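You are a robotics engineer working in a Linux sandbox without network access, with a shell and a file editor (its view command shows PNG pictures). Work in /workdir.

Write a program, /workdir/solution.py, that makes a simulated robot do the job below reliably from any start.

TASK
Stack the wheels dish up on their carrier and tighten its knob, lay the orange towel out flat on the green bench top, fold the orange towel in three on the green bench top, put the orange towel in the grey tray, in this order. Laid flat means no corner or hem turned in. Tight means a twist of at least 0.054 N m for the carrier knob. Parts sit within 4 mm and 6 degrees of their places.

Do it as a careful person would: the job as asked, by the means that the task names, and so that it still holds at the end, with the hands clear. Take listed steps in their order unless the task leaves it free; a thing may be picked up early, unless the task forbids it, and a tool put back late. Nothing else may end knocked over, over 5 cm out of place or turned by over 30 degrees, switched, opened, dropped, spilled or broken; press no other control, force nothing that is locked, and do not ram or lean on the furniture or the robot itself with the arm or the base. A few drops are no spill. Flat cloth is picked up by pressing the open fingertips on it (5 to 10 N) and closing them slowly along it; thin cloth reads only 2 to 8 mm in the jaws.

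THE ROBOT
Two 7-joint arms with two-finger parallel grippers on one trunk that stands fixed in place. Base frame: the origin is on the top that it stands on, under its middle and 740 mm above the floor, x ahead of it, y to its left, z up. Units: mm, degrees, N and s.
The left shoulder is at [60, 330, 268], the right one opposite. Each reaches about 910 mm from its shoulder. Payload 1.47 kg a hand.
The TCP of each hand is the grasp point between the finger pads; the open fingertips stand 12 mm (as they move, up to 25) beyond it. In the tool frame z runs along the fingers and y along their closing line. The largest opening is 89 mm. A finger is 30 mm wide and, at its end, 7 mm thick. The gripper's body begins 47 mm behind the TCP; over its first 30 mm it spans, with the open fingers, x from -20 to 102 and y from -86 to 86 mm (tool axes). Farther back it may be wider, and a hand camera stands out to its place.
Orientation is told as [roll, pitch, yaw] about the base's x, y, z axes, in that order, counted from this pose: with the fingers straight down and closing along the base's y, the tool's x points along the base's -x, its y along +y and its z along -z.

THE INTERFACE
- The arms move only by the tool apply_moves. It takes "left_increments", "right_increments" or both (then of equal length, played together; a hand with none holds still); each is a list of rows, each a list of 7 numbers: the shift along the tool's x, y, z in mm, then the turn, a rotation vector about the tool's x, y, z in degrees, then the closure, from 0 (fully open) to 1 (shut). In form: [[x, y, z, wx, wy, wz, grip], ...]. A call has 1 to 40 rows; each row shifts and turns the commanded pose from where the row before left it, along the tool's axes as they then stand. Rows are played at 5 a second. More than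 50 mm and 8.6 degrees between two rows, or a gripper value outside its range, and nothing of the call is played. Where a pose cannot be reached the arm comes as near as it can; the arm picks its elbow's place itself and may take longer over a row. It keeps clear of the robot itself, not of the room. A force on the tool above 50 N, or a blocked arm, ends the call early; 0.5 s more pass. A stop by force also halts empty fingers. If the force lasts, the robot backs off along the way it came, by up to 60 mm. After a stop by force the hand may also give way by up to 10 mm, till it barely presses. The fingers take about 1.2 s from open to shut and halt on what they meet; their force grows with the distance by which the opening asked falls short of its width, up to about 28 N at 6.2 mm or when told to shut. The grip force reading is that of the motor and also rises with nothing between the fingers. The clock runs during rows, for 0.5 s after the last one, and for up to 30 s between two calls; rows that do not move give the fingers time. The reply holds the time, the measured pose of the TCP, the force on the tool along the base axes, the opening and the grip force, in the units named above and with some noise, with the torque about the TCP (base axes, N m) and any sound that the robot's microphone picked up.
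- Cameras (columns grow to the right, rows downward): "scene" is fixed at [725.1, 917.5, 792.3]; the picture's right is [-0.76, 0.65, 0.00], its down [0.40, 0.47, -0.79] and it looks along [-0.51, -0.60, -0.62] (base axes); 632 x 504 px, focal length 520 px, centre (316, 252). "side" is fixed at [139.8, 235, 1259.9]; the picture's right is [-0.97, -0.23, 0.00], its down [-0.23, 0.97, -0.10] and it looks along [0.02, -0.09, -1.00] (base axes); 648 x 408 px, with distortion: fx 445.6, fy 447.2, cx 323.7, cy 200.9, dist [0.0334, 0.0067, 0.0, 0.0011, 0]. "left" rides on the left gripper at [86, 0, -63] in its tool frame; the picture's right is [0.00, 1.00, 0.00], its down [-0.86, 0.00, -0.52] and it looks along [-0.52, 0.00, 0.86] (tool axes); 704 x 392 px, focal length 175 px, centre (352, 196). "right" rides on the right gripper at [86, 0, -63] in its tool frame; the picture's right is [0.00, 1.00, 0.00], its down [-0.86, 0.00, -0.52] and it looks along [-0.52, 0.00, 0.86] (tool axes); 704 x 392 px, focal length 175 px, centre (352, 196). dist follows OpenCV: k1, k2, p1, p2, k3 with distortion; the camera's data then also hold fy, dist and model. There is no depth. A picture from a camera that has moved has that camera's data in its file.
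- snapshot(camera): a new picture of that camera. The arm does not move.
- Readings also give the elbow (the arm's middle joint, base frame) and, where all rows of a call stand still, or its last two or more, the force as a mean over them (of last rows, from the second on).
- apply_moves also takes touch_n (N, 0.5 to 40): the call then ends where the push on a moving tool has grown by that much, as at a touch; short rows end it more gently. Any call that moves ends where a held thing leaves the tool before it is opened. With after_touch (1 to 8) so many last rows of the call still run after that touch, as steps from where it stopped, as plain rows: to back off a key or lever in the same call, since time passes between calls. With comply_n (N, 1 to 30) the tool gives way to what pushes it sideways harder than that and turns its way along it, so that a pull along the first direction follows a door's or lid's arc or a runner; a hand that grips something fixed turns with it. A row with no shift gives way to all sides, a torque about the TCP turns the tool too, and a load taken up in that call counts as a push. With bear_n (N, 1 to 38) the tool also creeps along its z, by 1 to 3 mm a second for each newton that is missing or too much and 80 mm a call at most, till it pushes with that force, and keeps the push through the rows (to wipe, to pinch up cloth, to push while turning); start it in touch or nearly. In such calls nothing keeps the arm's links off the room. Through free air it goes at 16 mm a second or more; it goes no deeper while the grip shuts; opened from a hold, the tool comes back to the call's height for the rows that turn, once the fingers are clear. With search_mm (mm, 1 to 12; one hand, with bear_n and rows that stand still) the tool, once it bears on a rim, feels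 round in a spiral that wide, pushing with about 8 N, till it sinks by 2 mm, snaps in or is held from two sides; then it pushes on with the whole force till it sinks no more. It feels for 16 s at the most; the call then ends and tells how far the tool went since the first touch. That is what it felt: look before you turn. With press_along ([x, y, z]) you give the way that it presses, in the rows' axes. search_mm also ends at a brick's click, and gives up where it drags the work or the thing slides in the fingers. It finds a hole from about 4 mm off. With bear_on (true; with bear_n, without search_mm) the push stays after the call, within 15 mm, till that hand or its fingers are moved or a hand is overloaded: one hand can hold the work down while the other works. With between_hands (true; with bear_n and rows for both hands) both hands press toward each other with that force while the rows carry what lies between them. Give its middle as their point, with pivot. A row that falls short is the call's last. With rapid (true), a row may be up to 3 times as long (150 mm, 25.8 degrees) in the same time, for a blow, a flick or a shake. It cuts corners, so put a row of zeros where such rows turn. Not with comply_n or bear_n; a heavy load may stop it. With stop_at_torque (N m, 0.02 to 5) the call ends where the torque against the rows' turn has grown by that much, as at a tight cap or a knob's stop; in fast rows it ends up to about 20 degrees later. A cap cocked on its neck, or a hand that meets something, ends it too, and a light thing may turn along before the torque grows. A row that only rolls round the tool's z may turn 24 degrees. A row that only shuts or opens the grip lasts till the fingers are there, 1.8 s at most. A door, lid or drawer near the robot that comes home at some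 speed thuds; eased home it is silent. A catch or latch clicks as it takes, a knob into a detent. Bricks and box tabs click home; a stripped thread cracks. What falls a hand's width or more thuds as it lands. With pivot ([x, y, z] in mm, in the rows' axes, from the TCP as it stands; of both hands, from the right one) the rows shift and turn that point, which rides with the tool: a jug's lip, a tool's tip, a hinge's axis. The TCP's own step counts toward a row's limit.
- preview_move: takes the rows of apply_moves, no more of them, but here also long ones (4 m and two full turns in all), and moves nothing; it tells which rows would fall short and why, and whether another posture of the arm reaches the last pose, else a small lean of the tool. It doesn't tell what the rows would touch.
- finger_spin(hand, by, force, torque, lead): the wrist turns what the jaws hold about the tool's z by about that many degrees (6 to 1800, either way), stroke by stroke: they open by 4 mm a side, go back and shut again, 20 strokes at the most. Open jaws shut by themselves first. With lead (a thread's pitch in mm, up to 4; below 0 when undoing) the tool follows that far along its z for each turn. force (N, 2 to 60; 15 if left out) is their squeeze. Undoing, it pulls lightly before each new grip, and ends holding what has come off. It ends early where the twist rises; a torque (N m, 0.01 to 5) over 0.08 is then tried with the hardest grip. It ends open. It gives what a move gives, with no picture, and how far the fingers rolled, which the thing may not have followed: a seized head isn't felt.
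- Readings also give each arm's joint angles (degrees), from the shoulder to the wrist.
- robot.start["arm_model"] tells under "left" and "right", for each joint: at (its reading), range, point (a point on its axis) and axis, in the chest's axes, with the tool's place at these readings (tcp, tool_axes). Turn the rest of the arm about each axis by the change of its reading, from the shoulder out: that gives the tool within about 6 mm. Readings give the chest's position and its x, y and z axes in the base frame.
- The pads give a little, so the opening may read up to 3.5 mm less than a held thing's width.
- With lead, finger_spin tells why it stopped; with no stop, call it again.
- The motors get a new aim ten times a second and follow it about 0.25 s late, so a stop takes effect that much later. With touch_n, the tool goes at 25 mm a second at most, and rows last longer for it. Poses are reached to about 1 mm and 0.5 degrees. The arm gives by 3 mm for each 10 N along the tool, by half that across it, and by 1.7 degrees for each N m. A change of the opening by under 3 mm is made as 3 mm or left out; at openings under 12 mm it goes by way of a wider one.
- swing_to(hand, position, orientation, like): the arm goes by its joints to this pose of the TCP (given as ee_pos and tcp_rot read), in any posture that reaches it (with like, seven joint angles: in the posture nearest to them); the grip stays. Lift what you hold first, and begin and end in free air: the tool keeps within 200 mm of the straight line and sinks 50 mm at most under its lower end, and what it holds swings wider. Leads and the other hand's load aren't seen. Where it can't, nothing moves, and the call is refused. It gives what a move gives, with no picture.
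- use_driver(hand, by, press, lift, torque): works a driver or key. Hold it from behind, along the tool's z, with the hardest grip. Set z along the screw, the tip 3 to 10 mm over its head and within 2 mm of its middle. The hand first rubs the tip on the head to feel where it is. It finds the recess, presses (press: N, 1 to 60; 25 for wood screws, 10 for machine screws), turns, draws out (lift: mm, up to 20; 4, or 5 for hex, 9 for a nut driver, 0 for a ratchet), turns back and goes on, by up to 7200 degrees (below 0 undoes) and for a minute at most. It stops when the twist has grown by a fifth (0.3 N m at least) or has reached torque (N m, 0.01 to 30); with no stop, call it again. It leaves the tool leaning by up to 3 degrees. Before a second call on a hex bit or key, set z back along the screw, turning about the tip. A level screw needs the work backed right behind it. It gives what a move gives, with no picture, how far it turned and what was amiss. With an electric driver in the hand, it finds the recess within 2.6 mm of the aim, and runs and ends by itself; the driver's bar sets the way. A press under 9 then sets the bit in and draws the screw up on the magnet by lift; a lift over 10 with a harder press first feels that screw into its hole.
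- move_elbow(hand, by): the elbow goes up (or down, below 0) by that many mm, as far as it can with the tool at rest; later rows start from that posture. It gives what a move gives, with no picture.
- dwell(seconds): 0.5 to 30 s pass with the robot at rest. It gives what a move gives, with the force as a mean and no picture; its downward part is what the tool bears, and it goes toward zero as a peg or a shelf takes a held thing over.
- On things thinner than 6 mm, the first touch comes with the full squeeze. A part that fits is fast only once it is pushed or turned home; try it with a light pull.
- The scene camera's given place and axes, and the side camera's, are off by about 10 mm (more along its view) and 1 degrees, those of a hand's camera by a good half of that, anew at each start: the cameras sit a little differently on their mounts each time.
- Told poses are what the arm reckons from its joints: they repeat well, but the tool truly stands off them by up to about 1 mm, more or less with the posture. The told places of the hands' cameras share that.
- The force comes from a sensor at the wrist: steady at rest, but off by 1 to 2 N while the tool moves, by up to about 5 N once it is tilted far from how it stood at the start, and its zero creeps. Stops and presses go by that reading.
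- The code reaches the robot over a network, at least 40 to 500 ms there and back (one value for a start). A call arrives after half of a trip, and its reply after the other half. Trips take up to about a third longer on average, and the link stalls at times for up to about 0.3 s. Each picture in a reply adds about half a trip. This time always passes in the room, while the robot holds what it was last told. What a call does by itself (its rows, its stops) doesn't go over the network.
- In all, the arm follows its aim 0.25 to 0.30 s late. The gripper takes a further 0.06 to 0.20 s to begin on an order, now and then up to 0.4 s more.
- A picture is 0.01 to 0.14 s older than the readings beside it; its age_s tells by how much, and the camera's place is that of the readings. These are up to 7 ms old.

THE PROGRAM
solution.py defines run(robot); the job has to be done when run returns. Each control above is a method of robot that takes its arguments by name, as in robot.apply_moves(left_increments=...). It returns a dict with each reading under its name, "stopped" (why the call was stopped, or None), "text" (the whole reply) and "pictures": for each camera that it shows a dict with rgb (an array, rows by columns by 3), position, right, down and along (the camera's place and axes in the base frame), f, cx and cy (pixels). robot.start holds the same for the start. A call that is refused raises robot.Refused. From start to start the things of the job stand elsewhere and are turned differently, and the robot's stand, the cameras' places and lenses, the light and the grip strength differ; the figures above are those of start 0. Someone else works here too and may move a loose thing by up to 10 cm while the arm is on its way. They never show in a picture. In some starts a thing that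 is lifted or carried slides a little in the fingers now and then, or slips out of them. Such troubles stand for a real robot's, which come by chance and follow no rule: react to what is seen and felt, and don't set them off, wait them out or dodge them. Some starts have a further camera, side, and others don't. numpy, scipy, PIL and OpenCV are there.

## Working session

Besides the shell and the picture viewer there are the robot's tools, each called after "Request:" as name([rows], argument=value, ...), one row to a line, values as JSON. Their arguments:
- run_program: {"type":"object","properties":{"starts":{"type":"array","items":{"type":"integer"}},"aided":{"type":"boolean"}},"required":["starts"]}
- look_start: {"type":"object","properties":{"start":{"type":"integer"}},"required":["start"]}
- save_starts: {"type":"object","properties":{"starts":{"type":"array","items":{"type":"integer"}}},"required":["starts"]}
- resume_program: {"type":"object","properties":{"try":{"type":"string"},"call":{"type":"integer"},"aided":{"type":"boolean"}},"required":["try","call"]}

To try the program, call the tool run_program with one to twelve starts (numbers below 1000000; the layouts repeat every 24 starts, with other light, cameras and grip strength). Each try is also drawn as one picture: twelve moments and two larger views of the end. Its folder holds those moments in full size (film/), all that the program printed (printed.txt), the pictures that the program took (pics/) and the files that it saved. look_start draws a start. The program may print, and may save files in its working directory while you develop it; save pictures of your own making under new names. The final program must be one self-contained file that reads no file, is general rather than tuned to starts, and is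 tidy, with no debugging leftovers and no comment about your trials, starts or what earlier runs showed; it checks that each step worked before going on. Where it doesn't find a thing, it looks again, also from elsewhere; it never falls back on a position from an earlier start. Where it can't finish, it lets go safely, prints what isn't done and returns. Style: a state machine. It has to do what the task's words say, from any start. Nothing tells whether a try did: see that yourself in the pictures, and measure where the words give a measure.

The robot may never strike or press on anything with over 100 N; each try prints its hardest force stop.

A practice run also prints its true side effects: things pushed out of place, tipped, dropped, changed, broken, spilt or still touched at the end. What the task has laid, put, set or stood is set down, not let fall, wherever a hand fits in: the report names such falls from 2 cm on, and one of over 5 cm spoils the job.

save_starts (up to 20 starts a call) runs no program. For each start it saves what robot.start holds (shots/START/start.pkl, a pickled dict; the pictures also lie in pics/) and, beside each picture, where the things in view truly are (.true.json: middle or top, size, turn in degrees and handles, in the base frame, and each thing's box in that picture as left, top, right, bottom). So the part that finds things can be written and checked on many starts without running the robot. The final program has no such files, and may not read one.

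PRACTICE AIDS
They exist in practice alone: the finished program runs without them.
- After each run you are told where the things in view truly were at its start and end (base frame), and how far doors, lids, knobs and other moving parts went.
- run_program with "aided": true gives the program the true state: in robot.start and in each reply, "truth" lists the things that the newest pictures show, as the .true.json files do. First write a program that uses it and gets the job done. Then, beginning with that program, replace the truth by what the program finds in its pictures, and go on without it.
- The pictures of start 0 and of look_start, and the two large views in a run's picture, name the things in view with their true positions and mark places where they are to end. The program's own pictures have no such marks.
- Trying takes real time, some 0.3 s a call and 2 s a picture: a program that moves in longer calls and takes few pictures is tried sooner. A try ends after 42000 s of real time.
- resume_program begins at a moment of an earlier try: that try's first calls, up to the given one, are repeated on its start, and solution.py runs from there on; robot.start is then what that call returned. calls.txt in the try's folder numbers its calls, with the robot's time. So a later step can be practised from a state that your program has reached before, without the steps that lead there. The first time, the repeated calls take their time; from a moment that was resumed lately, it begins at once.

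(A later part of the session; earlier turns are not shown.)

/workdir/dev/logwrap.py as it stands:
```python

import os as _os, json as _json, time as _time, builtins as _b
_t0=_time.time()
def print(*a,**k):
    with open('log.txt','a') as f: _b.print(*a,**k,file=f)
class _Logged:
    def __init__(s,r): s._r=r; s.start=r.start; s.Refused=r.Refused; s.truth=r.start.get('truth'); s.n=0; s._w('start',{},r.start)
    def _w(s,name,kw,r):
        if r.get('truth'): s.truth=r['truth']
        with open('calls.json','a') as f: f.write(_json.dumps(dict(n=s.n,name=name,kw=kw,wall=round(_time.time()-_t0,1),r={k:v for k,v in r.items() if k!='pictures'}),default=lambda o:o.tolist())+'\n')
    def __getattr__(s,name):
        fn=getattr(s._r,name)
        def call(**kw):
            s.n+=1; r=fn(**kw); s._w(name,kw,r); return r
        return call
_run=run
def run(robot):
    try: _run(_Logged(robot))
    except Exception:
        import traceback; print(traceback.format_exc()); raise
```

```bash
cd /workdir; wc -l src/*.py; ls dev; cat dev/build.sh
```

```text
   491 src/a_core.py
   439 src/b_vision.py
   232 src/c_cell.py
   375 src/d_wheels.py
   312 src/e_cloth.py
   325 src/f_towel.py
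    83 src/z_run.py
  2257 total
at.py
base0.py
brief.py
build.sh
corner.py
devlib.py
dry.py
dryall.sh
dryx.py
e1.py
e2.py
e3.py
ear.py
ed.py
fake.py
fakebot.py
foldmove.py
held.py
knob.py
logwrap.py
mont.py
mounts.json
ops.py
parts.py
pinch.py
plan.py
replay.py
resume.py
rs.py
short.py
show.py
slips.py
sn.py
spin.py
states.py
story.py
stowpics.py
tale.py
tops.py
tuck.py
turns.py
vis.py
x10.py
x11.py
x6.py
x7.py
x8.py
x9.py
xb.sh
xv.sh
zoom.py
#!/bin/bash
# build.sh dev|final
cd /workdir
if [ "$1" = final ]; then cat src/[a-z]_*.py | grep -v '"DEV\|# DEV' > solution.py; else cat src/[a-z]_*.py dev/logwrap.py dev/states.py $2 > solution.py; fi
python3 -m py_compile solution.py && wc -l solution.py
```

```bash
cd /workdir; cat src/a_core.py
```

```text
"""Stack the wheels on their carrier and tighten its knob, then lay the towel out flat, fold it
in three and put it in the tray.

Units are mm, degrees and N, in the base frame. A pose is [x, y, z, heading, lean_x, lean_y]: the
TCP, the compass direction of the hand's camera side, and how far the wrist leans along x and y.
"""
import math
from collections import Counter, namedtuple
from enum import Enum, auto
from itertools import product

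import cv2
import numpy as np
from scipy.optimize import least_squares
from scipy.spatial.transform import Rotation

# The robot.
HANDS = ("left", "right")
OTHER = {"left": "right", "right": "left"}
SIDE = {"left": 1.0, "right": -1.0}
SHOULDER = {"left": np.array([60.0, 330.0, 268.0]), "right": np.array([60.0, -330.0, 268.0])}
UPPER_ARM, FOREARM, WRIST_OFFSET, HAND_LENGTH = 297.7, 351.2, 76.0, 247.0
SHOULDER_HOUSING = 88.0  # how far its middle stands out to the inner side of the arm
WRIST_SPAN = (142.0, 638.0)  # least and greatest distance from the shoulder to the wrist
ROLL_LIMIT = 165.0
ELBOW_SWING_LIMIT = 120.0  # sideways from its highest place
WOUND_UP = 80.0  # twist of the upper arm beyond which raising the elbow no longer undoes it
ELBOW_BACK_LIMIT = -100.0  # there is a wall behind the robot
OPEN = 88.9
CAMERA = (92.0, 0.0, -72.0)  # middle of a hand camera's housing, in the tool frame

# The things.
WHEEL_COUNT, WHEEL_RADIUS, WHEEL_HEIGHT = 4, 28.0, 26.0
HUB_RADIUS, HUB_HEIGHT = 22.5, 25.5
KNOB_RADIUS, KNOB_HEIGHT, KNOB_NECK, THREAD_PITCH = 14.5, 18.0, 5.0, 1.25
FOOT_RADIUS, FOOT_HEIGHT, ROD_TOP = 45.0, 14.0, 127.0
STACK_TOP = FOOT_HEIGHT + WHEEL_COUNT * WHEEL_HEIGHT
TOWEL_LENGTH, TOWEL_WIDTH = 356.0, 254.0
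TRAY_LENGTH, TRAY_WIDTH, TRAY_HEIGHT, TRAY_FLOOR = 330.0, 200.0, 25.0, 4.0


class Setback(Exception):
    """A step went wrong in a way that is worth another attempt."""


class NoWay(Setback):
    """No clear way was found for an arm, and nothing has moved."""


# ---------------------------------------------------------------------------------- geometry

def wrap(angle, period=360.0):
    return (angle + period / 2) % period - period / 2


def length(vector):
    return np.linalg.norm(vector, axis=-1)


def unit(vector):
    return vector / np.maximum(length(vector), 1e-9)[..., None]


def compass(angle):
    return np.stack([np.cos(np.radians(angle)), np.sin(np.radians(angle))], axis=-1)


def bearing(vector):
    return np.degrees(np.arctan2(vector[..., 1], vector[..., 0]))


def turned(points, angle):
    return np.asarray(points) @ np.array([compass(angle), compass(angle + 90)])


def azimuth(hand, point):
    return bearing(point[..., :2] - SHOULDER[hand][:2])


def at_height(point, z):
    return np.array([point[0], point[1], z], float)


def shifted(pose, shift):
    """The pose moved by an (x, y) or (x, y, z) shift."""
    moved = np.array(pose, float)
    moved[..., :len(shift)] += shift
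    return moved


def raised(pose, by):
    return shifted(pose, (0.0, 0.0, by))


def axes_of(pose):
    """The tool's axes, as columns, for one pose or an array of them."""
    flat = np.reshape(pose, (-1, 6))
    cos, sin = compass(flat[:, 3]).T
    zero = np.zeros(len(flat))
    upright = np.stack([cos, sin, zero, sin, -cos, zero, zero, zero, zero - 1], -1).reshape(-1, 3, 3)
    lean = Rotation.from_rotvec(np.stack([-flat[:, 5], flat[:, 4], zero], -1), degrees=True)
    return (lean.as_matrix() @ upright).reshape(np.shape(pose)[:-1] + (3, 3))


def pose_of(position, axes):
    up = -axes[:, 2]
    lean = unit(up[:2]) * math.degrees(math.atan2(length(up[:2]), up[2]))
    side = Rotation.from_rotvec([lean[1], -lean[0], 0.0], degrees=True).apply(axes[:, 0])
    return np.array([*position, bearing(side), *lean])


def pose_holding(point, offset, heading, lean=(0.0, 0.0)):
    """The pose(s) at which the tool-frame point `offset` lies at `point`."""
    shape = np.broadcast_shapes(np.shape(point)[:-1], np.shape(heading), np.shape(lean)[:-1])
    pose = np.zeros(shape + (6,))
    pose[..., 3], pose[..., 4:] = heading, lean
    pose[..., :3] = point - point_on(pose, offset)
    return pose


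def point_on(pose, offset):
    """Where the tool-frame point `offset` lies at this pose."""
    return pose[..., :3] + (axes_of(pose) @ np.asarray(offset, float)[..., None])[..., 0]


def offset_of(pose, point):
    return axes_of(pose).T @ (point - pose[:3])


def tip_length(opening):
    """How far the fingertips stand beyond the TCP; they swing out on 55 mm links."""
    return math.sqrt(55.0 ** 2 - (opening / 2 - 9.0) ** 2) - 30.0


def resampled(path, count):
    """`count` evenly numbered points along a sequence of poses or points."""
    path = np.asarray(path, float)
    where = np.linspace(0, len(path) - 1, count)
    return np.stack([np.interp(where, np.arange(len(path)), column) for column in path.T], -1)


# --------------------------------------------------------------------------- room for the arms

class Block(namedtuple("Block", "centre radius top half angle", defaults=((0.0, 0.0), 0.0))):
    """An upright obstacle: a rectangle with the given half sides, grown by a radius."""

    def gap(self, points):
        """Distance in plan from the points to the outline, negative inside."""
        along = compass(self.angle)
        x, y = points[..., 0] - self.centre[0], points[..., 1] - self.centre[1]
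        u = np.abs(x * along[0] + y * along[1]) - self.half[0]
        v = np.abs(y * along[0] - x * along[1]) - self.half[1]
        return corner_distance(u, v) - self.radius

    def distance(self, points):
        return corner_distance(self.gap(points), points[..., 2] - self.top)


def corner_distance(u, v):
    return np.hypot(np.maximum(u, 0), np.maximum(v, 0)) + np.minimum(np.maximum(u, v), 0)


TRUNK = [Block((0.0, 0.0), 26.0, 1500.0), Block((0.0, 0.0), 48.0, 100.0),
         Block((-12.0, 0.0), 4.0, 130.0, (78.0, 26.0))]
PEDESTALS = [Block(SHOULDER[hand][:2], radius, top) for hand in HANDS
             for radius, top in ((50.0, 320.0), (64.0, 12.0))]


def hand_balls(opening, load):
    """Balls [x, y, z, radius] in the tool frame that cover the hand, its camera and a round load."""
    y, z = opening / 2, tip_length(opening)
    balls = [(*CAMERA, 28), (58, 0, -103, 18), (-48, 0, -105, 30),
             (0, 0, -145, 48), (0, 0, -200, 48), (0, 0, -250, 50)] + ([(0, 0, 19, load)] if load else [])
    for s in (-1, 1):
        balls += [(8, s * (y + 4), z - 7, 7), (-8, s * (y + 4), z - 7, 7), (0, s * (y + 7), z - 30, 15),
                  (0, s * (y + 20), z - 58, 22), (0, s * 25, -85, 38)]
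    return np.array(balls, float)


def posture(hand, pose, axes):
    """Wrist and elbow of the elbow-up posture, and the mm of reach that it has to spare."""
    shoulder, tool_z = SHOULDER[hand], axes[..., 2]
    heel = pose[..., :3] - HAND_LENGTH * tool_z
    outward = unit((heel - shoulder) * [1, 1, 0])
    wrist = heel - WRIST_OFFSET * unit(outward - (outward * tool_z).sum(-1, keepdims=True) * tool_z)
    span, ahead = length(wrist - shoulder), ((wrist - shoulder) * outward).sum(-1)
    bend = np.arccos(np.clip((UPPER_ARM ** 2 + span ** 2 - FOREARM ** 2) / (2 * UPPER_ARM * span), -1, 1))
    rise = (np.arctan2(wrist[..., 2] - shoulder[2], ahead) + bend)[..., None]
    elbow = shoulder + UPPER_ARM * (np.cos(rise) * outward + np.sin(rise) * [0, 0, 1])
    spare = np.minimum.reduce([span - WRIST_SPAN[0], WRIST_SPAN[1] - span, ahead - 110.0, wall_gap(elbow, outward) - 5.0])
    return wrist, elbow, spare


def wall_gap(elbow, outward):
    """Room between the wall and the elbow, whose housing stands out to the side of the arm."""
    return elbow[..., 0] - 30.0 * np.abs(outward[..., 1]) - ELBOW_BACK_LIMIT


class Body:
    """One arm as a set of balls, at a pose or an array of poses."""

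    def __init__(self, hand, pose, opening, load=0.0, first_joint=None):
        self.hand, self.pose = hand, pose
        axes, balls = axes_of(pose), hand_balls(opening, load)
        wrist, elbow, self.spare = posture(hand, pose, axes)
        outer_side = SIDE[hand] * unit(np.cross([0, 0, 1], wrist - SHOULDER[hand]))
        housing = -outer_side if first_joint is None else np.append(compass(-SIDE[hand] * (first_joint + 90.0)), 0.0)
        links = [wrist + 60.0 * outer_side, SHOULDER[hand] + SHOULDER_HOUSING * housing]
        links += [wrist + t * (elbow - wrist) for t in (0.0, 0.25, 0.5, 0.75, 1.0)]
        links += [elbow + t * (SHOULDER[hand] - elbow) for t in (0.3, 0.6, 1.0)]
        self.in_hand = len(balls)
        self.centres = np.concatenate([pose[..., None, :3] + balls[:, :3] @ np.swapaxes(axes, -1, -2),
                                       np.stack(links, -2)], -2)
        self.radii = np.concatenate([balls[:, 3], [55, 62, 58, 58, 58, 62, 68, 62, 62, 75]])

    def roll(self):
        """How far the last joint may be turned; a sideways lean turns it, the more so with an inward one."""
        ahead, lean = azimuth(self.hand, self.centres[..., 5, :]), self.pose[..., 4:]
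        outward, sideways = (lean * compass(ahead)).sum(-1), (lean * compass(ahead + 90.0)).sum(-1)
        upright = self.pose[..., 3] - ahead
        return np.maximum(np.abs(upright), np.abs(upright - sideways * np.clip(1.0 - 0.05 * outward, 0.7, 2.5)))

    def room(self, blocks):
        """The least margin at each pose: of reach, of wrist roll and to the obstacles."""
        count = self.in_hand
        hand, radii = self.centres[..., :count, :], self.radii[:count]
        margins = [self.spare, ROLL_LIMIT - self.roll(),
                   hand[..., 0, 2] - radii[0], (hand[..., 0] - radii).min(-1) - ELBOW_BACK_LIMIT + 50.0,
                   (length(hand - SHOULDER[self.hand]) - radii).min(-1) - 90.0]
        other_arm = Block(SHOULDER[OTHER[self.hand]][:2], 76.0, 600.0)
        margins += [(block.distance(self.centres) - self.radii).min(-1) for block in TRUNK]
        margins += [(block.distance(hand) - radii).min(-1) for block in [other_arm, *PEDESTALS, *blocks]]
        return np.minimum.reduce(margins)

    def gap_to(self, other):
        apart = length(self.centres[..., :, None, :] - other.centres[..., None, :, :])
        return (apart - self.radii[:, None] - other.radii).min((-1, -2))


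def arc(hand, start, goal, bulge, delay):
    """Poses from start to goal that go round the shoulder rather than past it. A `delay` over 1 puts off the roll."""
    def polar(pose):
        angle = azimuth(hand, pose)
        return [angle, length(pose[:2] - SHOULDER[hand][:2]), pose[2], pose[3] - angle,
                pose[4:] @ compass(angle), pose[4:] @ compass(angle + 90)]

    count = 2 + int(max(length(goal[:3] - start[:3]) / 55.0, length(goal[3:] - start[3:]) / 20.0, bulge / 20.0))
    angle, reach, z, roll, out, across = resampled([polar(start), polar(goal)], count).T
    part = np.linspace(0.0, 1.0, count)
    reach = reach + bulge * np.sin(math.pi * part)
    roll = roll[0] + (roll[-1] - roll[0]) * part / (part + delay * (1.0 - part))
    lean = compass(angle) * out[:, None] + compass(angle + 90) * across[:, None]
    return np.column_stack([SHOULDER[hand][:2] + compass(angle) * reach[:, None], z, angle + roll, lean])


def within_reach(hand, point, nearest, farthest):
    """The point, moved along the line from the shoulder until it lies at a fitting distance."""
    away = point[:2] - SHOULDER[hand][:2]
    return SHOULDER[hand][:2] + unit(away) * np.clip(length(away), nearest, farthest)


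def routes(hand, start, goal):
    """Ways from start to goal, the shortest first."""
    for level in (0.0, 125.0, 205.0, 280.0):
        if 0.0 < level <= min(start[2], goal[2]):
            continue
        for nearest in (300.0, 0.0)[level == 0.0:]:
            first, last = (np.array([*within_reach(hand, pose, nearest, math.inf), level, *pose[3:]])
                           if pose[2] < level else pose for pose in (start, goal))
            climb = resampled([start, first], 1 + math.ceil(length(first - start) / 55.0))
            sink = resampled([last, goal], 1 + math.ceil(length(last - goal) / 55.0))
            for delay, bulge in product((1.0, 5.0, 0.2), (0.0, 80.0, 160.0, -80.0)):
                yield np.concatenate([climb[:-1], arc(hand, first, last, bulge, delay), sink[1:]])


# ------------------------------------------------------------------------------------ motion

class Linkage:
    """Foresees how an arm's joints follow the tool, each step with the least change of angles."""

    def __init__(self, hand, model, chest):
        self.hand, self.rest, self.axes = hand, np.array(model["at"]), unit(np.array(model["axis"]))
        self.points = np.array(model["point"]) + chest
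        self.tcp, self.tool_axes = np.array(model["tcp"]) + chest, np.array(model["tool_axes"]).T

    def frames(self, angles):
        """A point on each joint's axis, these axes, the TCP and the tool's axes."""
        turn, shift, points, axes = np.eye(3), np.zeros(3), [], []
        joints = Rotation.from_rotvec(self.axes * (angles - self.rest)[:, None], degrees=True).as_matrix()
        for point, axis, joint in zip(self.points, self.axes, joints):
            points.append(turn @ point + shift)
            axes.append(turn @ axis)
            turn, shift = turn @ joint, shift + turn @ (point - joint @ point)
        return np.array(points), np.array(axes), turn @ self.tcp + shift, turn @ self.tool_axes

    def clear_steps(self, angles, poses):
        """How many steps the arm can take along the poses: with its elbow at ease, and with it off the wall."""
        angles, joints, twists = np.array(angles, float), [], []
        for pose, goal in zip(poses, axes_of(poses)):
            for part in (0.34, 0.5, 1.0):
                points, axes, tcp, tool_axes = self.frames(angles)
                lack = np.concatenate([pose[:3] - tcp, Rotation.from_matrix(goal @ tool_axes.T).as_rotvec()])
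                rates = np.vstack([np.cross(axes, tcp - points).T, axes.T])
                angles += part * np.degrees(np.linalg.pinv(rates) @ lack).clip(-30.0, 30.0)
            joints.append(self.frames(angles)[0])
            twists.append(abs(angles[2]))
        elbows, wrists = np.array(joints)[:, 3], np.array(joints)[:, 5]
        outward = unit((wrists - SHOULDER[self.hand])[:, :2])
        gap, aside = wall_gap(elbows, outward), np.abs(((elbows - SHOULDER[self.hand])[:, :2] * turned(outward, 90.0)).sum(1))
        cramped = (gap < min(0.0, gap[0] - 5.0)) | (aside > max(ELBOW_SWING_LIMIT, aside[0] + 40.0))
        if twists[0] < WOUND_UP < max(twists):
            cramped[1:] |= np.array(twists[1:]) > 0.6 * WOUND_UP
        return [np.append(barred, True).argmax() - 1 for barred in (cramped, gap < min(-32.0, gap[0] - 2.0))]


class Arms:
    """Moves the two arms by poses in the base frame and keeps their latest readings."""

    def __init__(self, robot):
        self.robot, self.reading = robot, robot.start
        self.linkage = {hand: Linkage(hand, robot.start["arm_model"][hand], robot.start["chest position"])
                        for hand in HANDS}
        self.aim = {hand: self.pose(hand) for hand in HANDS}
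        self.opening = {hand: self.width(hand) for hand in HANDS}
        self.was_hindered = False  # on the last way through free air; the next one is then felt out slowly

    def pose(self, hand):
        turn = Rotation.from_euler("xyz", self.reading[hand + "_tcp_rot"], degrees=True)
        pose = pose_of(self.reading[hand + "_ee_pos"], turn.as_matrix() * [-1, 1, -1])
        by_joint = azimuth(hand, pose) + SIDE[hand] * self.joints(hand)[6]
        pose[3] = by_joint + wrap(pose[3] - by_joint)
        return pose

    def joints(self, hand):
        return self.reading[hand + "_joint angles"]

    def width(self, hand):
        return float(np.clip(self.reading[hand + "_gripper_width"], 0.0, OPEN))

    def force(self, hand):
        return np.array(self.reading.get(hand + "_mean force", self.reading[hand + "_contact_force"]))

    def holds(self, hand):
        return self.opening[hand] == 0.0 and self.width(hand) > 1.15

    def body(self, hand):
        return Body(hand, self.aim[hand], self.width(hand), first_joint=self.joints(hand)[0])

    def note(self, reply, hands=()):
        """Take in a reply. A hand that was stopped or fell short goes on from where it is."""
        self.reading = reply
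        for hand in hands:
            pose = self.pose(hand)
            if reply["stopped"] or length(pose - self.aim[hand]) > 8.0:
                self.aim[hand] = pose
        return reply["stopped"]

    def take_over(self, reply, hand):
        """Go on from wherever a built-in skill has left the hand."""
        self.reading = reply
        self.aim[hand] = self.pose(hand)

    def rest(self, seconds):
        self.note(self.robot.dwell(seconds=seconds))

    def follow(self, paths, opening=None, step=40.0, turn=8.0, **options):
        """Lead each hand through its poses, in step with the other. Returns why it stopped, or None.

        `opening` and `step` (mm a row) are one value, or one for each pose.
        """
        count = len(next(iter(paths.values())))
        steps = np.broadcast_to(step, count)
        tracks = {hand: [np.append(self.aim[hand], self.opening[hand])] for hand in paths}
        for index in range(count):
            goals = {hand: np.append(path[index], self.opening[hand] if opening is None
                                     else np.broadcast_to(opening, count)[index]) for hand, path in paths.items()}
            changes = [goals[hand] - tracks[hand][-1] for hand in paths]
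            rows = max(max(length(c[:3]) / steps[index], length(c[3:6]) / turn) for c in changes)
            for hand, track in tracks.items():
                track.extend(resampled([track[-1], goals[hand]], max(1, math.ceil(rows - 1e-6)) + 1)[1:])
        return self.play({hand: np.array(track) for hand, track in tracks.items()}, options)

    def play(self, tracks, options):
        """Send the tracks in calls of up to 40 rows, raising an elbow where it would stray too far."""
        first, last, lifted = 0, len(next(iter(tracks.values()))) - 1, set()
        while first < last:
            clear = {hand: self.linkage[hand].clear_steps(self.joints(hand), track[first:first + 41, :6])
                     for hand, track in tracks.items()}
            cramped = min(clear, key=clear.get)
            end = first + clear[cramped][0]
            if (cramped, first) in lifted:
                end = max(end, first + min(4, *(steps[1] for steps in clear.values())))
                if end == first:
                    return "there is no room for the elbow"
            if end > first:
                rows = {hand + "_increments": self.rows(track[first:end + 1]) for hand, track in tracks.items()}
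                reply = self.robot.apply_moves(**rows, **options)
                for hand, track in tracks.items():
                    self.aim[hand], self.opening[hand] = track[end, :6].copy(), track[end, 6]
                if self.note(reply, tracks):
                    return reply["stopped"]
                if any(length(self.aim[hand][:3] - track[end, :3]) > 35.0 for hand, track in tracks.items()):
                    return "an arm fell short"
            if end < min(first + 40, last):
                lifted.add((cramped, end))
                self.note(self.robot.move_elbow(hand=cramped, by=250))
            first = end
        return None

    @staticmethod
    def rows(track):
        axes = axes_of(track[:, :6])
        into_tool = np.swapaxes(axes[:-1], 1, 2)
        shifts = (into_tool @ np.diff(track[:, :3], axis=0)[..., None])[..., 0]
        turns = Rotation.from_matrix(into_tool @ axes[1:]).as_rotvec(degrees=True)
        closures = np.clip(1.0 - track[1:, 6] / OPEN, 0.0, 1.0)
        return np.column_stack([shifts, turns, closures]).round(4).tolist()

    def move(self, hand, *poses, **how):
        return self.follow({hand: poses}, **how)

    def grip(self, hand, opening):
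        return self.move(hand, self.aim[hand], opening=opening)

    def swing(self, hand, pose, first_joint):
        """Go to an upright pose by the joints, with the first one at about this angle."""
        orientation = Rotation.from_matrix(axes_of(pose) * [-1, 1, -1]).as_euler("xyz", degrees=True)
        like = np.array([first_joint, 0.0, -SIDE[hand] * azimuth(hand, pose) - first_joint, 117.0, 0.0, 63.0, 0.0])
        reply = self.robot.swing_to(hand=hand, position=pose[:3].tolist(), orientation=orientation.tolist(), like=like.tolist())
        self.take_over(reply, hand)

    def settle(self, hand, pose):
        """Go to a nearby pose in free air and work off what the arm lacks of it."""
        self.move(hand, pose, step=15.0)
        lack = pose - self.pose(hand)
        if length(lack[:2]) > 1.5 or length(lack[4:]) > 1.0:
            self.move(hand, self.aim[hand] + 0.7 * lack)

    def route(self, hand, goal, blocks, opening, load, other, apart):
        """The first way with room to spare that stays `apart` from the other arm, else the roomiest: (margin, poses)."""
        best = (-math.inf, None)
        for path in routes(hand, self.aim[hand], goal):
            body = Body(hand, resampled(path, 3 * len(path) - 2), opening, load)
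            room = body.room(blocks)
            margin = min(room.min() - min(room[0] - 2.0, room[-1] - 2.0, 12.0), body.gap_to(other).min() - apart)
            if margin > best[0]:
                best = (margin, path)
            if margin >= 0.0:
                break
        return best

    def stages(self, goals, blocks, opening, load):
        """The paths to the goals: both hands at once where they keep apart, else one after the other."""
        wide = {hand: max(self.width(hand), opening or 0.0) for hand in HANDS}
        now = {hand: self.body(hand) for hand in HANDS}
        then = {hand: Body(hand, goals[hand], wide[hand]) if hand in goals else now[hand] for hand in HANDS}
        apart = min(now["left"].gap_to(now["right"]), then["left"].gap_to(then["right"]), 45.0) - 4.0

        def way(hand, bodies):
            return self.route(hand, goals[hand], blocks, wide[hand], load, bodies[OTHER[hand]], apart)

        late = {hand: way(hand, then) for hand in goals}
        count = max(len(path) for _, path in late.values())
        stages = [{hand: resampled(path, count) for hand, (_, path) in late.items()}]
        margin = min(margin for margin, _ in late.values())
        if len(goals) == 2:
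            gaps = Body("left", stages[0]["left"], wide["left"]).gap_to(Body("right", stages[0]["right"], wide["right"]))
            if gaps.min() < apart or margin < 0.0:
                early = {hand: way(hand, now) for hand in HANDS}
                lead = max(HANDS, key=lambda hand: min(early[hand][0], late[OTHER[hand]][0]))
                margin = min(early[lead][0], late[OTHER[lead]][0])
                stages = [{lead: early[lead][1]}, {OTHER[lead]: late[OTHER[lead]][1]}]
        if margin < -12.0:
            raise NoWay("there is no clear way for the arm")
        return stages

    def travel(self, goals, blocks, opening=None, load=0.0):
        """Bring one hand or both through free air to their goals."""
        pace = dict(rapid=True, step=45.0, turn=15.0) if load else dict(rapid=True, step=70.0, turn=23.0)
        pace = dict(step=12.0, turn=4.0, touch_n=12.0) if self.was_hindered else pace
        for stage in self.stages(goals, blocks, opening, load) if goals else []:
            self.was_hindered = True
            stopped = self.follow({hand: [*path[1:], path[-1]] for hand, path in stage.items()}, opening, **pace)
            if stopped:
                raise Setback(stopped)
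            for hand in stage:
                if length(self.pose(hand) - goals[hand]) > 8.0:
                    self.move(hand, goals[hand], step=15.0, turn=4.0, touch_n=12.0)
                if length(self.pose(hand) - goals[hand]) > 8.0:
                    raise Setback(f"the {hand} arm fell short of its goal")
            self.was_hindered = False
```

```bash
cd /workdir; cat src/b_vision.py
```

```text
# ------------------------------------------------------------------------------------ vision

BENCH_TINT = np.array([0.83, 1.0, 0.78], np.float32)  # red, green and blue, under neutral light


def balanced(image):
    """The image without its camera's colour cast, going by the green bench top."""
    pixels = image[::3, ::3].reshape(-1, 3)
    tints = pixels[pixels[:, 1] > 50.0] / pixels[pixels[:, 1] > 50.0, 1:2]
    bench = tints[(np.abs(tints[:, 0] * tints[:, 2] - 0.62) < 0.16) & (tints[:, 0] < 1.08)]
    return image * BENCH_TINT / np.median(bench, axis=0) if len(bench) > 600 else image


class View:
    """A picture with its camera, corrected by `mount` (shift and rotation vector, camera axes)."""

    def __init__(self, picture, mount=np.zeros(6)):
        self.picture = picture
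        self.position, self.axes = mounted(*told_place(picture), mount)
        self.focal = np.array([picture["f"], picture.get("fy", picture["f"])])
        self.middle = np.array([picture["cx"], picture["cy"]]) - 0.5
        image = cv2.GaussianBlur(np.asarray(picture["rgb"], np.float32), (0, 0), 0.7)
        self.red, self.green, self.blue = cv2.split(balanced(image))

    def project(self, points):
        local = (points - self.position) @ self.axes
        return self.middle + self.focal * local[..., :2] / np.maximum(local[..., 2:], 1.0)

    def on_plane(self, pixels, z):
        """Where the rays through these pixels meet the level z, in plan."""
        flat = (np.asarray(pixels, float) - self.middle) / self.focal
        rays = flat @ self.axes[:, :2].T + self.axes[:, 2]
        return self.position[:2] + rays[..., :2] * (z - self.position[2]) / np.minimum(rays[..., 2:], -1e-3)

    def sample(self, image, points, outside=np.nan):
        pixels = np.clip(self.project(points), -1e4, 1e4).astype(np.float32)
        grid = pixels.reshape(pixels.shape[0], -1, 2)
        values = cv2.remap(np.asarray(image, np.float32), grid, None, cv2.INTER_LINEAR, borderValue=outside)
        return values.reshape(pixels.shape[:-1])

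    def shows(self, points):
        """Whether the points lie within the picture and clear of the hand's own fingers."""
        column, row = np.moveaxis(self.project(points), -1, 0)
        aside, below = np.abs(column - self.middle[0]) / self.focal[0], (row - self.middle[1]) / self.focal[1]
        inside = (np.minimum(column, row) > 2) & (column < self.red.shape[1] - 3) & (row < self.red.shape[0] - 3)
        return inside & ((below < 0.24) | (aside > 0.45 + below))

    def is_above(self, points):
        """Whether the camera looks down on the points steeply enough to place them well."""
        return length(points[..., :2] - self.position[:2]) < 1.7 * self.position[2]

    def greenness(self):
        return np.clip(np.minimum(2 * self.green - self.red - self.blue, 5 * (self.green - self.red)), 0, None)

    def warmth(self):
        return (self.red - self.green - 0.6 * np.maximum(self.green - self.blue, 0)) / (self.red + 15)

    def bench_mask(self):
        return (self.greenness() > 0.17 * self.green + 2) & (self.blue > 0.55 * self.green) & (self.green > 35)

    def hub_mask(self):
        return (self.blue < 0.72 * self.green - 8) & (self.green > 0.8 * self.red) & (self.green < 1.1 * self.red)

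    def knob_mask(self):
        return (self.warmth() > 0.28) & (self.green - self.blue < 0.16 * (self.red - self.blue))

    def dark_mask(self):
        return ~self.bench_mask() & ~self.towel_mask() & (self.green < 135)

    def towel_mask(self):
        return self.warmth() > 0.15


def told_place(picture):
    axes = np.column_stack([picture["right"], picture["down"], picture["along"]])
    return np.array(picture["position"], float), axes


def mounted(position, axes, mount):
    return position + axes @ mount[:3], axes @ Rotation.from_rotvec(mount[3:], degrees=True).as_matrix()


def blobs(mask, least):
    """The pixels (column, row) of each patch of the mask, the largest first."""
    _, labels, stats, _ = cv2.connectedComponentsWithStats(mask.astype(np.uint8))
    sizes = stats[1:, cv2.CC_STAT_AREA]
    return [np.argwhere(labels == index + 1)[:, ::-1] for index in np.argsort(-sizes)[:20] if sizes[index] >= least]


def level_grid(low, high, cell, z):
    x, y = np.meshgrid(np.arange(low[0], high[0], cell), np.arange(low[1], high[1], cell))
    return np.stack([x, y, np.full_like(x, z)], -1)


Fit = namedtuple("Fit", "centre angle grown share")


def round_rim(radius):
    normals = compass(np.arange(0.0, 360.0, 4.0))
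    return radius * normals, normals


def oblong_rim(long_side, short_side):
    points, normals = [], []
    for angle in (0.0, 90.0, 180.0, 270.0):
        for t in np.linspace(-0.85, 0.85, 22):
            points.append((compass(angle) + t * compass(angle + 90)) * [long_side / 2, short_side / 2])
            normals.append(compass(angle))
    return np.array(points), np.array(normals)


def fit_prism(view, feature, rim, heights, centre, angle=0.0, reach=8.0):
    """Fit the silhouette of an upright prism to where `feature` falls off most steeply outward."""
    centre, grown, share = np.array(centre[:2], float), 0.0, 0.0
    for span in (reach, reach / 2, 0.0):
        arms, normals = turned(rim[0], angle), turned(rim[1], angle)
        facing = ((view.position[:2] - centre - arms) * normals).sum(1) > 0
        points = np.column_stack([centre + arms, np.where(facing, *heights)])
        outward = np.column_stack([normals, np.zeros(len(normals))])
        per_mm = np.maximum(length(view.project(points + outward) - view.project(points)), 0.1)
        offsets = np.maximum(span, 2.5 / per_mm)[:, None] * np.linspace(-1, 1, 41)
        profile = view.sample(feature, points[:, None] + offsets[..., None] * outward[:, None])
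        fall = np.nan_to_num(profile[:, :-4] - profile[:, 4:]).clip(0)
        steepest = fall.argmax(1)
        near = np.abs(offsets[:, 2:-2] - offsets[np.arange(len(fall)), steepest + 2][:, None]) * per_mm[:, None] < 2.0
        mass = (fall - 0.5 * fall.max(1, keepdims=True)).clip(0) * near + 1e-9
        found = (mass * offsets[:, 2:-2]).sum(1) / mass.sum(1)
        slope = fall.max(1) / ((offsets[:, 4] - offsets[:, 0]) * per_mm)
        clear = slope > max(0.3 * np.percentile(slope, 75), 2.5)
        if clear.sum() < 12:
            return Fit(centre, angle, grown, 0.0)
        lever = np.radians(arms[:, 0] * normals[:, 1] - arms[:, 1] * normals[:, 0])
        terms = np.column_stack([normals, lever, np.ones(len(normals))])
        change, scale = np.zeros(4), np.maximum(0.5, 0.6 / per_mm)
        for softness in (8.0, 4.0, 2.0, 1.0, 1.0, 1.0):
            weights = clear / scale ** 2 / (1 + ((found - terms @ change) / (softness * scale)) ** 2) ** 2
            prior = np.diag([1e-6, 1e-6, 1e-6, 0.02 * weights.sum() + 1e-6])
            change = np.linalg.solve(terms.T * weights @ terms + prior, terms.T * weights @ found)
        centre, angle, grown = centre + change[:2], angle + change[2], change[3]
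        share = np.mean(clear & (np.abs(found - terms @ change) < 1.6 * scale))
    return Fit(centre, angle, grown, share)


def fit_hub(view, centre, z=HUB_HEIGHT):
    return fit_prism(view, view.red + view.green - 1.5 * view.blue, round_rim(HUB_RADIUS), (z, z), centre, reach=6.0)


def fit_knob(view, centre, z=0.0):
    heights = (z + KNOB_NECK, z + KNOB_HEIGHT)
    return fit_prism(view, view.red - view.green, round_rim(KNOB_RADIUS), heights, centre, reach=6.0)


def fit_foot(view, centre):
    return fit_prism(view, -view.green - 2 * view.greenness(), round_rim(FOOT_RADIUS), (0.0, FOOT_HEIGHT), centre)


class Bench:
    """The outline of the green top, as far as the views show it."""

    def __init__(self, views):
        below = []
        for view in views:
            for patch in blobs(view.bench_mask(), 1500):
                points = view.on_plane(patch, 0.0)
                below.append(points[view.is_above(points)])
        if sum(map(len, below)) < 1500:
            raise Setback("the bench top is not in view")
        points = np.concatenate(below).astype(np.float32)
        self.corners = cv2.convexHull(points)[:, 0].astype(float)
        self.inward = turned(unit(np.roll(self.corners, -1, 0) - self.corners), 90.0)
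        self.low, self.high = self.corners.min(0), self.corners.max(0)

    def margin(self, points):
        """How far inside the outline the points lie."""
        return (points[..., :2] @ self.inward.T - (self.corners * self.inward).sum(1)).min(-1)


def ring_share(view, mask, centre, radius, z):
    """How much of a level circle the mask covers."""
    ring = centre + round_rim(radius)[0]
    return view.sample(mask, np.column_stack([ring, np.full(len(ring), z)]), 0.0).mean()


def find_hubs(view, bench, z=HUB_HEIGHT):
    """Fits of the yellow hubs at this level."""
    fits = []
    for patch in blobs(view.hub_mask(), 25):
        points = view.on_plane(patch, z)
        centre = (points.min(0) + points.max(0)) / 2
        if bench.margin(centre) > -10 and 28 < np.ptp(points, axis=0).max() < 65:
            fit = fit_hub(view, centre, z)
            if fit.share > 0.6 and -2.5 < fit.grown < 3.4 and all(length(fit.centre - f.centre) > 30 for f in fits):
                fits.append(fit)
    return fits


def patch_middle(mask, near):
    """The pixel in the middle of the mask's patch around the given pixel; NaN where there is none."""
    whole = cv2.morphologyEx(mask.astype(np.uint8), cv2.MORPH_OPEN, np.ones((2, 2)))
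    moments = [cv2.moments(cv2.convexHull(patch.astype(np.float32))) for patch in blobs(whole, 150)]
    middles = [np.array([m["m10"], m["m01"]]) / m["m00"] for m in moments if m["m00"] > 0]
    return next((middle for middle in middles if length(middle - near) < 25.0), np.full(2, np.nan))


def find_knobs(view, bench):
    fits = []
    for patch in blobs(view.knob_mask(), 15):
        points = view.on_plane(patch, KNOB_HEIGHT - 4.0)
        if bench.margin(points.mean(0)) > -10 and 18 < np.ptp(points, axis=0).max() < 75:
            fit = fit_knob(view, points.mean(0))
            red = ring_share(view, view.knob_mask(), fit.centre, 8.0, KNOB_HEIGHT - 4.0)
            on_hub = ring_share(view, view.hub_mask(), fit.centre, 24.0, KNOB_HEIGHT)
            if fit.share > 0.45 and -4.5 < fit.grown < 2.5 and red > 0.7 and on_hub < 0.3:
                fits.append(fit)
    return fits


def wheel_topple(view, centre):
    """By how many quarter turns a wheel is off dish up: the dish is bright, its hollow back is shaded."""
    yellow = view.red + view.green - 2 * view.blue
    rim = max(ring_share(view, yellow, centre, radius, HUB_HEIGHT) for radius in (20.0, 21.0, 22.0, 23.0))
    return 0 if ring_share(view, yellow, centre, 15.0, HUB_HEIGHT) > 0.83 * rim else 2


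def knob_topple(view, centre):
    """By how many quarter turns the knob is off upright, going by where its bore lies in a slanting view."""
    places = level_grid(centre - 10.0, centre + 10.1, 0.5, KNOB_HEIGHT)
    red = view.sample(view.red, places, 0.0)
    around = cv2.morphologyEx(red, cv2.MORPH_CLOSE, cv2.getStructuringElement(cv2.MORPH_ELLIPSE, (19, 19)))
    light = cv2.GaussianBlur(red / (around + 1.0), (0, 0), 2.0)
    beyond, beside = turned(places.reshape(-1, 3)[light.argmin(), :2] - centre, -bearing(centre - view.position[:2]))
    print("DEV bore", np.round([beyond, beside], 1), light.min().round(2))
    if light.min() > 0.7 or abs(beside) > 2.0 or not -3.0 < beyond < 4.5:
        return 1
    return 2 if beyond > 0.7 else 0


def is_foot(view, fit, least_share):
    green = ring_share(view, view.bench_mask(), fit.centre, FOOT_RADIUS - 9.0, FOOT_HEIGHT / 2)
    return fit.share > least_share and -3.5 < fit.grown < 1.5 and green < 0.17 and view.shows(at_height(fit.centre, 0.0))


def count_stack(view, carrier):
    """How many wheels are on the carrier, by the level at which a hub fits over its foot."""
    misfits = [4.0]
    for count in range(1, WHEEL_COUNT + 1):
        fit = fit_hub(view, carrier, hub_level(count))
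        seen = fit.share > 0.45 and ring_share(view, view.hub_mask(), fit.centre, 19.0, hub_level(count)) > 0.4
        misfits.append(0.5 * length(fit.centre - carrier) + abs(fit.grown) if seen else math.inf)
    return int(np.argmin(misfits))


def hub_level(count):
    """Height of the top hub when so many wheels are on the carrier."""
    return FOOT_HEIGHT + (count - 1) * WHEEL_HEIGHT + HUB_HEIGHT


def shape_match(evidence, shape, cell):
    """At each cell of a plan, the mean evidence within the shape less that just around it."""
    reach = cell * math.ceil((length(np.array(shape.half)) + shape.radius + 22.0) / cell)
    gap = shape.gap(level_grid((-reach, -reach), (reach + 1, reach + 1), cell, 0.0))
    inside, around = gap < 0, (gap >= 0) & (gap < 22.0)
    return cv2.filter2D(evidence, -1, inside / inside.sum() - around / around.sum(), borderType=cv2.BORDER_CONSTANT)


def find_carriers(view, bench):
    """Fits of the carrier's dark round foot, bare or under its wheels."""
    cell = 3.0
    grid = level_grid(bench.low, bench.high, cell, 0.0)
    dark = view.dark_mask()
    covered = np.minimum(view.sample(dark, grid, 0.0), view.sample(dark, grid + [0, 0, FOOT_HEIGHT], 0.0))
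    match = shape_match(covered * (bench.margin(grid) > 0), Block((0, 0), FOOT_RADIUS - 2.0, 0.0), cell)
    places = list(grid[(match == cv2.dilate(match, np.ones((15, 15)))) & (match > 0.55) & view.shows(grid)][:12])
    places += [fit.centre for count in range(WHEEL_COUNT) for fit in find_hubs(view, bench, hub_level(count + 1))]
    fits = [fit_foot(view, place) for place in places
            if min(block.gap(place) for block in TRUNK + PEDESTALS) > FOOT_RADIUS - 10]
    return [fit for fit in fits if is_foot(view, fit, 0.57)]


def find_towels(view, bench):
    fits = []
    for patch in blobs(view.towel_mask(), 300):
        points = view.on_plane(patch, 10.0)
        points = points[bench.margin(points) > 0]
        if len(points) > len(patch) / 2 and cv2.contourArea(cv2.convexHull(points.astype(np.float32))) > 6000.0:
            fits.append(Fit(points.mean(0), 0.0, 0.0, min(len(points) / 8000.0, 1.0)))
    return fits


def tray_outline(tray):
    return Block(tray.centre, 0.0, TRAY_HEIGHT, (TRAY_LENGTH / 2, TRAY_WIDTH / 2), tray.angle)


def tray_walls(tray):
    sides = ((TRAY_LENGTH, TRAY_WIDTH), (TRAY_WIDTH, TRAY_LENGTH)) * 2
    return [Block(tray.centre + compass(tray.angle + 90.0 * index) * (across / 2 - 2.5), 3.0, TRAY_HEIGHT,
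                  (2.5, along / 2), tray.angle + 90.0 * index) for index, (across, along) in enumerate(sides)]


def find_trays(view, bench):
    cell = 6.0
    grid = level_grid(bench.low, bench.high, cell, TRAY_HEIGHT - 5)
    grey = ~view.bench_mask() & (view.green > 40) & (np.abs(view.red - view.blue) < 0.3 * view.green)
    evidence = view.sample(grey + 0.6 * view.towel_mask() - view.bench_mask(), grid, 0.0) * (bench.margin(grid) > 0)
    best = (-math.inf, None, None)
    for angle in np.arange(-90.0, 90.0, 4.0):
        match = shape_match(evidence, tray_outline(Fit((0, 0), angle, 0.0, 0.0)), cell)
        if match.max() > best[0]:
            best = (match.max(), grid.reshape(-1, 3)[match.argmax()], angle)
    fit = fit_prism(view, -150 * view.greenness() / (view.green + 20), oblong_rim(TRAY_LENGTH, TRAY_WIDTH),
                    (0.0, TRAY_HEIGHT), best[1], best[2], reach=20.0)
    return [fit] if best[0] > 1.1 and fit.share > 0.5 and abs(fit.grown) < 8.0 else []


Corner = namedtuple("Corner", "point inward angle arms merit index")
Oblong = namedtuple("Oblong", "centre angle length width")


def oblong_corners(oblong, inset=0.0):
    """Far left, far right, near left and near right corner, looking along the oblong's angle."""
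    half = np.array([oblong.length, oblong.width]) / 2 - inset
    return oblong.centre + turned(np.array([(1, 1), (1, -1), (-1, 1), (-1, -1)]) * half, oblong.angle)


class Outline:
    """The towel's outline in plan, counterclockwise, as one view shows it."""

    STEP = 2.0

    def __init__(self, view, near, z=2.0):
        grid = level_grid(near - 330.0, near + 330.0, 1.0, z)
        mask = (view.sample(view.warmth(), grid, -1.0) > 0.12).astype(np.uint8)
        loops = cv2.findContours(mask, cv2.RETR_EXTERNAL, cv2.CHAIN_APPROX_NONE)[0]
        loop = max(loops, key=cv2.contourArea, default=None)
        if loop is None or cv2.contourArea(loop) < 6000.0:
            raise Setback("the towel is not where it was")
        closed = np.concatenate([loop[:1, 0], loop[::-1, 0]]) + grid[0, 0, :2]
        run = np.concatenate([[0.0], np.cumsum(length(np.diff(closed, axis=0)))])
        points = np.stack([np.interp(np.arange(0.0, run[-1], self.STEP), run, axis) for axis in closed.T], -1)
        self.points = (np.roll(points, 1, 0) + 2 * points + np.roll(points, -1, 0)) / 4
        self.area = cv2.contourArea(loop)
        self.is_whole = view.shows(np.column_stack([points, np.full(len(points), z)])).all()
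        centre, sides, angle = cv2.minAreaRect(self.points.astype(np.float32))
        self.box = Oblong(np.array(centre), wrap(angle + 90.0 * (sides[1] > sides[0]), 180.0), max(sides), min(sides))

    def depth(self, point):
        """How far inside the outline the point lies."""
        return cv2.pointPolygonTest(self.points.astype(np.float32), tuple(map(float, point[:2])), True)

    def tip(self, way):
        """The point that lies farthest along the bearing."""
        return self.points[(self.points @ compass(way)).argmax()]

    def bluntness(self, way):
        """How far the tip along this diagonal falls short of the square corner that its two sides would make."""
        near = self.points[length(self.points - self.tip(way)) < 60.0] - self.tip(way)
        return sum((near @ compass(way + turn)).max() for turn in (-45.0, 45.0)) / math.sqrt(2.0)

    def hollow(self, one, two):
        """How far the outline falls short of the straight line between two of its points."""
        return max(-self.depth(point) for point in resampled([one, two], 25))

    def is_still_in(self, view, near):
        """Whether a later view shows this outline around the given point."""
        points = level_grid(near - 48.0, near + 49.0, 6.0, 2.0).reshape(-1, 3)
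        depths = np.array([self.depth(point) for point in points])
        parallax = 8.0 if self.area > 0.85 * self.box.length * self.box.width else 18.0
        telling = view.shows(points) & (np.abs(depths) > parallax)
        cloth = view.sample(view.towel_mask(), points, 0.0) > 0.5
        return cloth[telling & (depths > 0)].sum() >= 0.75 * (telling & (depths > 0)).sum() and (
            cloth[telling & (depths < 0)].sum() <= 0.3 * (telling & (depths < 0)).sum())

    def corners(self):
        """The tips of the outline; their merit is near 1 where they look like a corner of the cloth."""
        points = self.points
        turn = wrap(bearing(np.roll(points, -9, 0) - points) - bearing(points - np.roll(points, 9, 0)))
        peaks = (turn > 32.0) & (turn == np.max([np.roll(turn, by) for by in range(-8, 9)], axis=0))
        corners = []
        for index in np.flatnonzero(peaks):
            sides = [points[(index + way * np.arange(2, 46)) % len(points)] for way in (1, -1)]
            arms = [unit(side[10] - side[1]) for side in sides]
            straight = [self.straight_run(side) for side in sides]
            angle = (bearing(arms[1]) - bearing(arms[0])) % 360.0
            merit = math.exp(-((angle - 88.0) / 26.0) ** 2) * (0.3 + 0.4 * min(straight) + 0.3 * max(straight))
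            corners.append(Corner(points[index], compass(bearing(arms[0]) + angle / 2), angle, arms, merit, index))
        return corners

    @staticmethod
    def straight_run(side):
        """The part of a stretch of outline that runs straight from its start."""
        for end in range(4, len(side)):
            if np.abs((side[:end] - side[0]) @ turned(unit(side[end] - side[0]), 90.0)).max() > 2.5:
                return end / len(side)
        return 1.0


class HandEye:
    """Works out how the hand cameras really sit, from hubs seen from several poses."""

    SPREAD = np.array([6.0, 6.0, 8.0, 0.8, 0.8, 0.8])

    def __init__(self):
        self.mount = {hand: np.zeros(6) for hand in HANDS}
        self.marks = {hand: [] for hand in HANDS}
        self.sightings = {hand: [] for hand in HANDS}

    def is_known(self, hand):
        return len(self.sightings[hand]) >= 2 * len(self.marks[hand]) + 2

    def learn(self, hand, view, fits):
        marks = self.marks[hand]
        for fit in fits:
            if fit.share < 0.85:
                continue
            gate = (0.03 if self.is_known(hand) else 0.12) * length(at_height(fit.centre, 0) - view.position)
            gaps = [length(mark - fit.centre) for mark in marks] + [gate]
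            index = int(np.argmin(gaps))
            if index == len(marks):
                marks.append(fit.centre)
            pixel = view.project(at_height(fit.centre, HUB_HEIGHT))
            self.sightings[hand].append((index, *told_place(view.picture), pixel))
        if len(self.sightings[hand]) > len(marks):
            self.solve(hand, view)

    def solve(self, hand, lens):
        index, positions, axes, pixels = (np.array(column) for column in zip(*self.sightings[hand]))

        def misses(unknowns):
            places, turns = mounted(positions, axes, unknowns[:6])
            hubs = np.column_stack([unknowns[6:].reshape(-1, 2)[index], np.full(len(index), HUB_HEIGHT)])
            local = ((hubs - places)[:, None] @ turns)[:, 0]
            miss = (lens.middle + lens.focal * local[:, :2] / local[:, 2:] - pixels) / (0.25 + 40.0 / local[:, 2:])
            return np.concatenate([miss.ravel(), unknowns[:6] / self.SPREAD])

        guess = np.concatenate([self.mount[hand], np.ravel(self.marks[hand])])
        answer = least_squares(misses, guess, loss="soft_l1", f_scale=2.0, max_nfev=25).x
        self.mount[hand], self.marks[hand] = answer[:6], list(answer[6:].reshape(-1, 2))
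```

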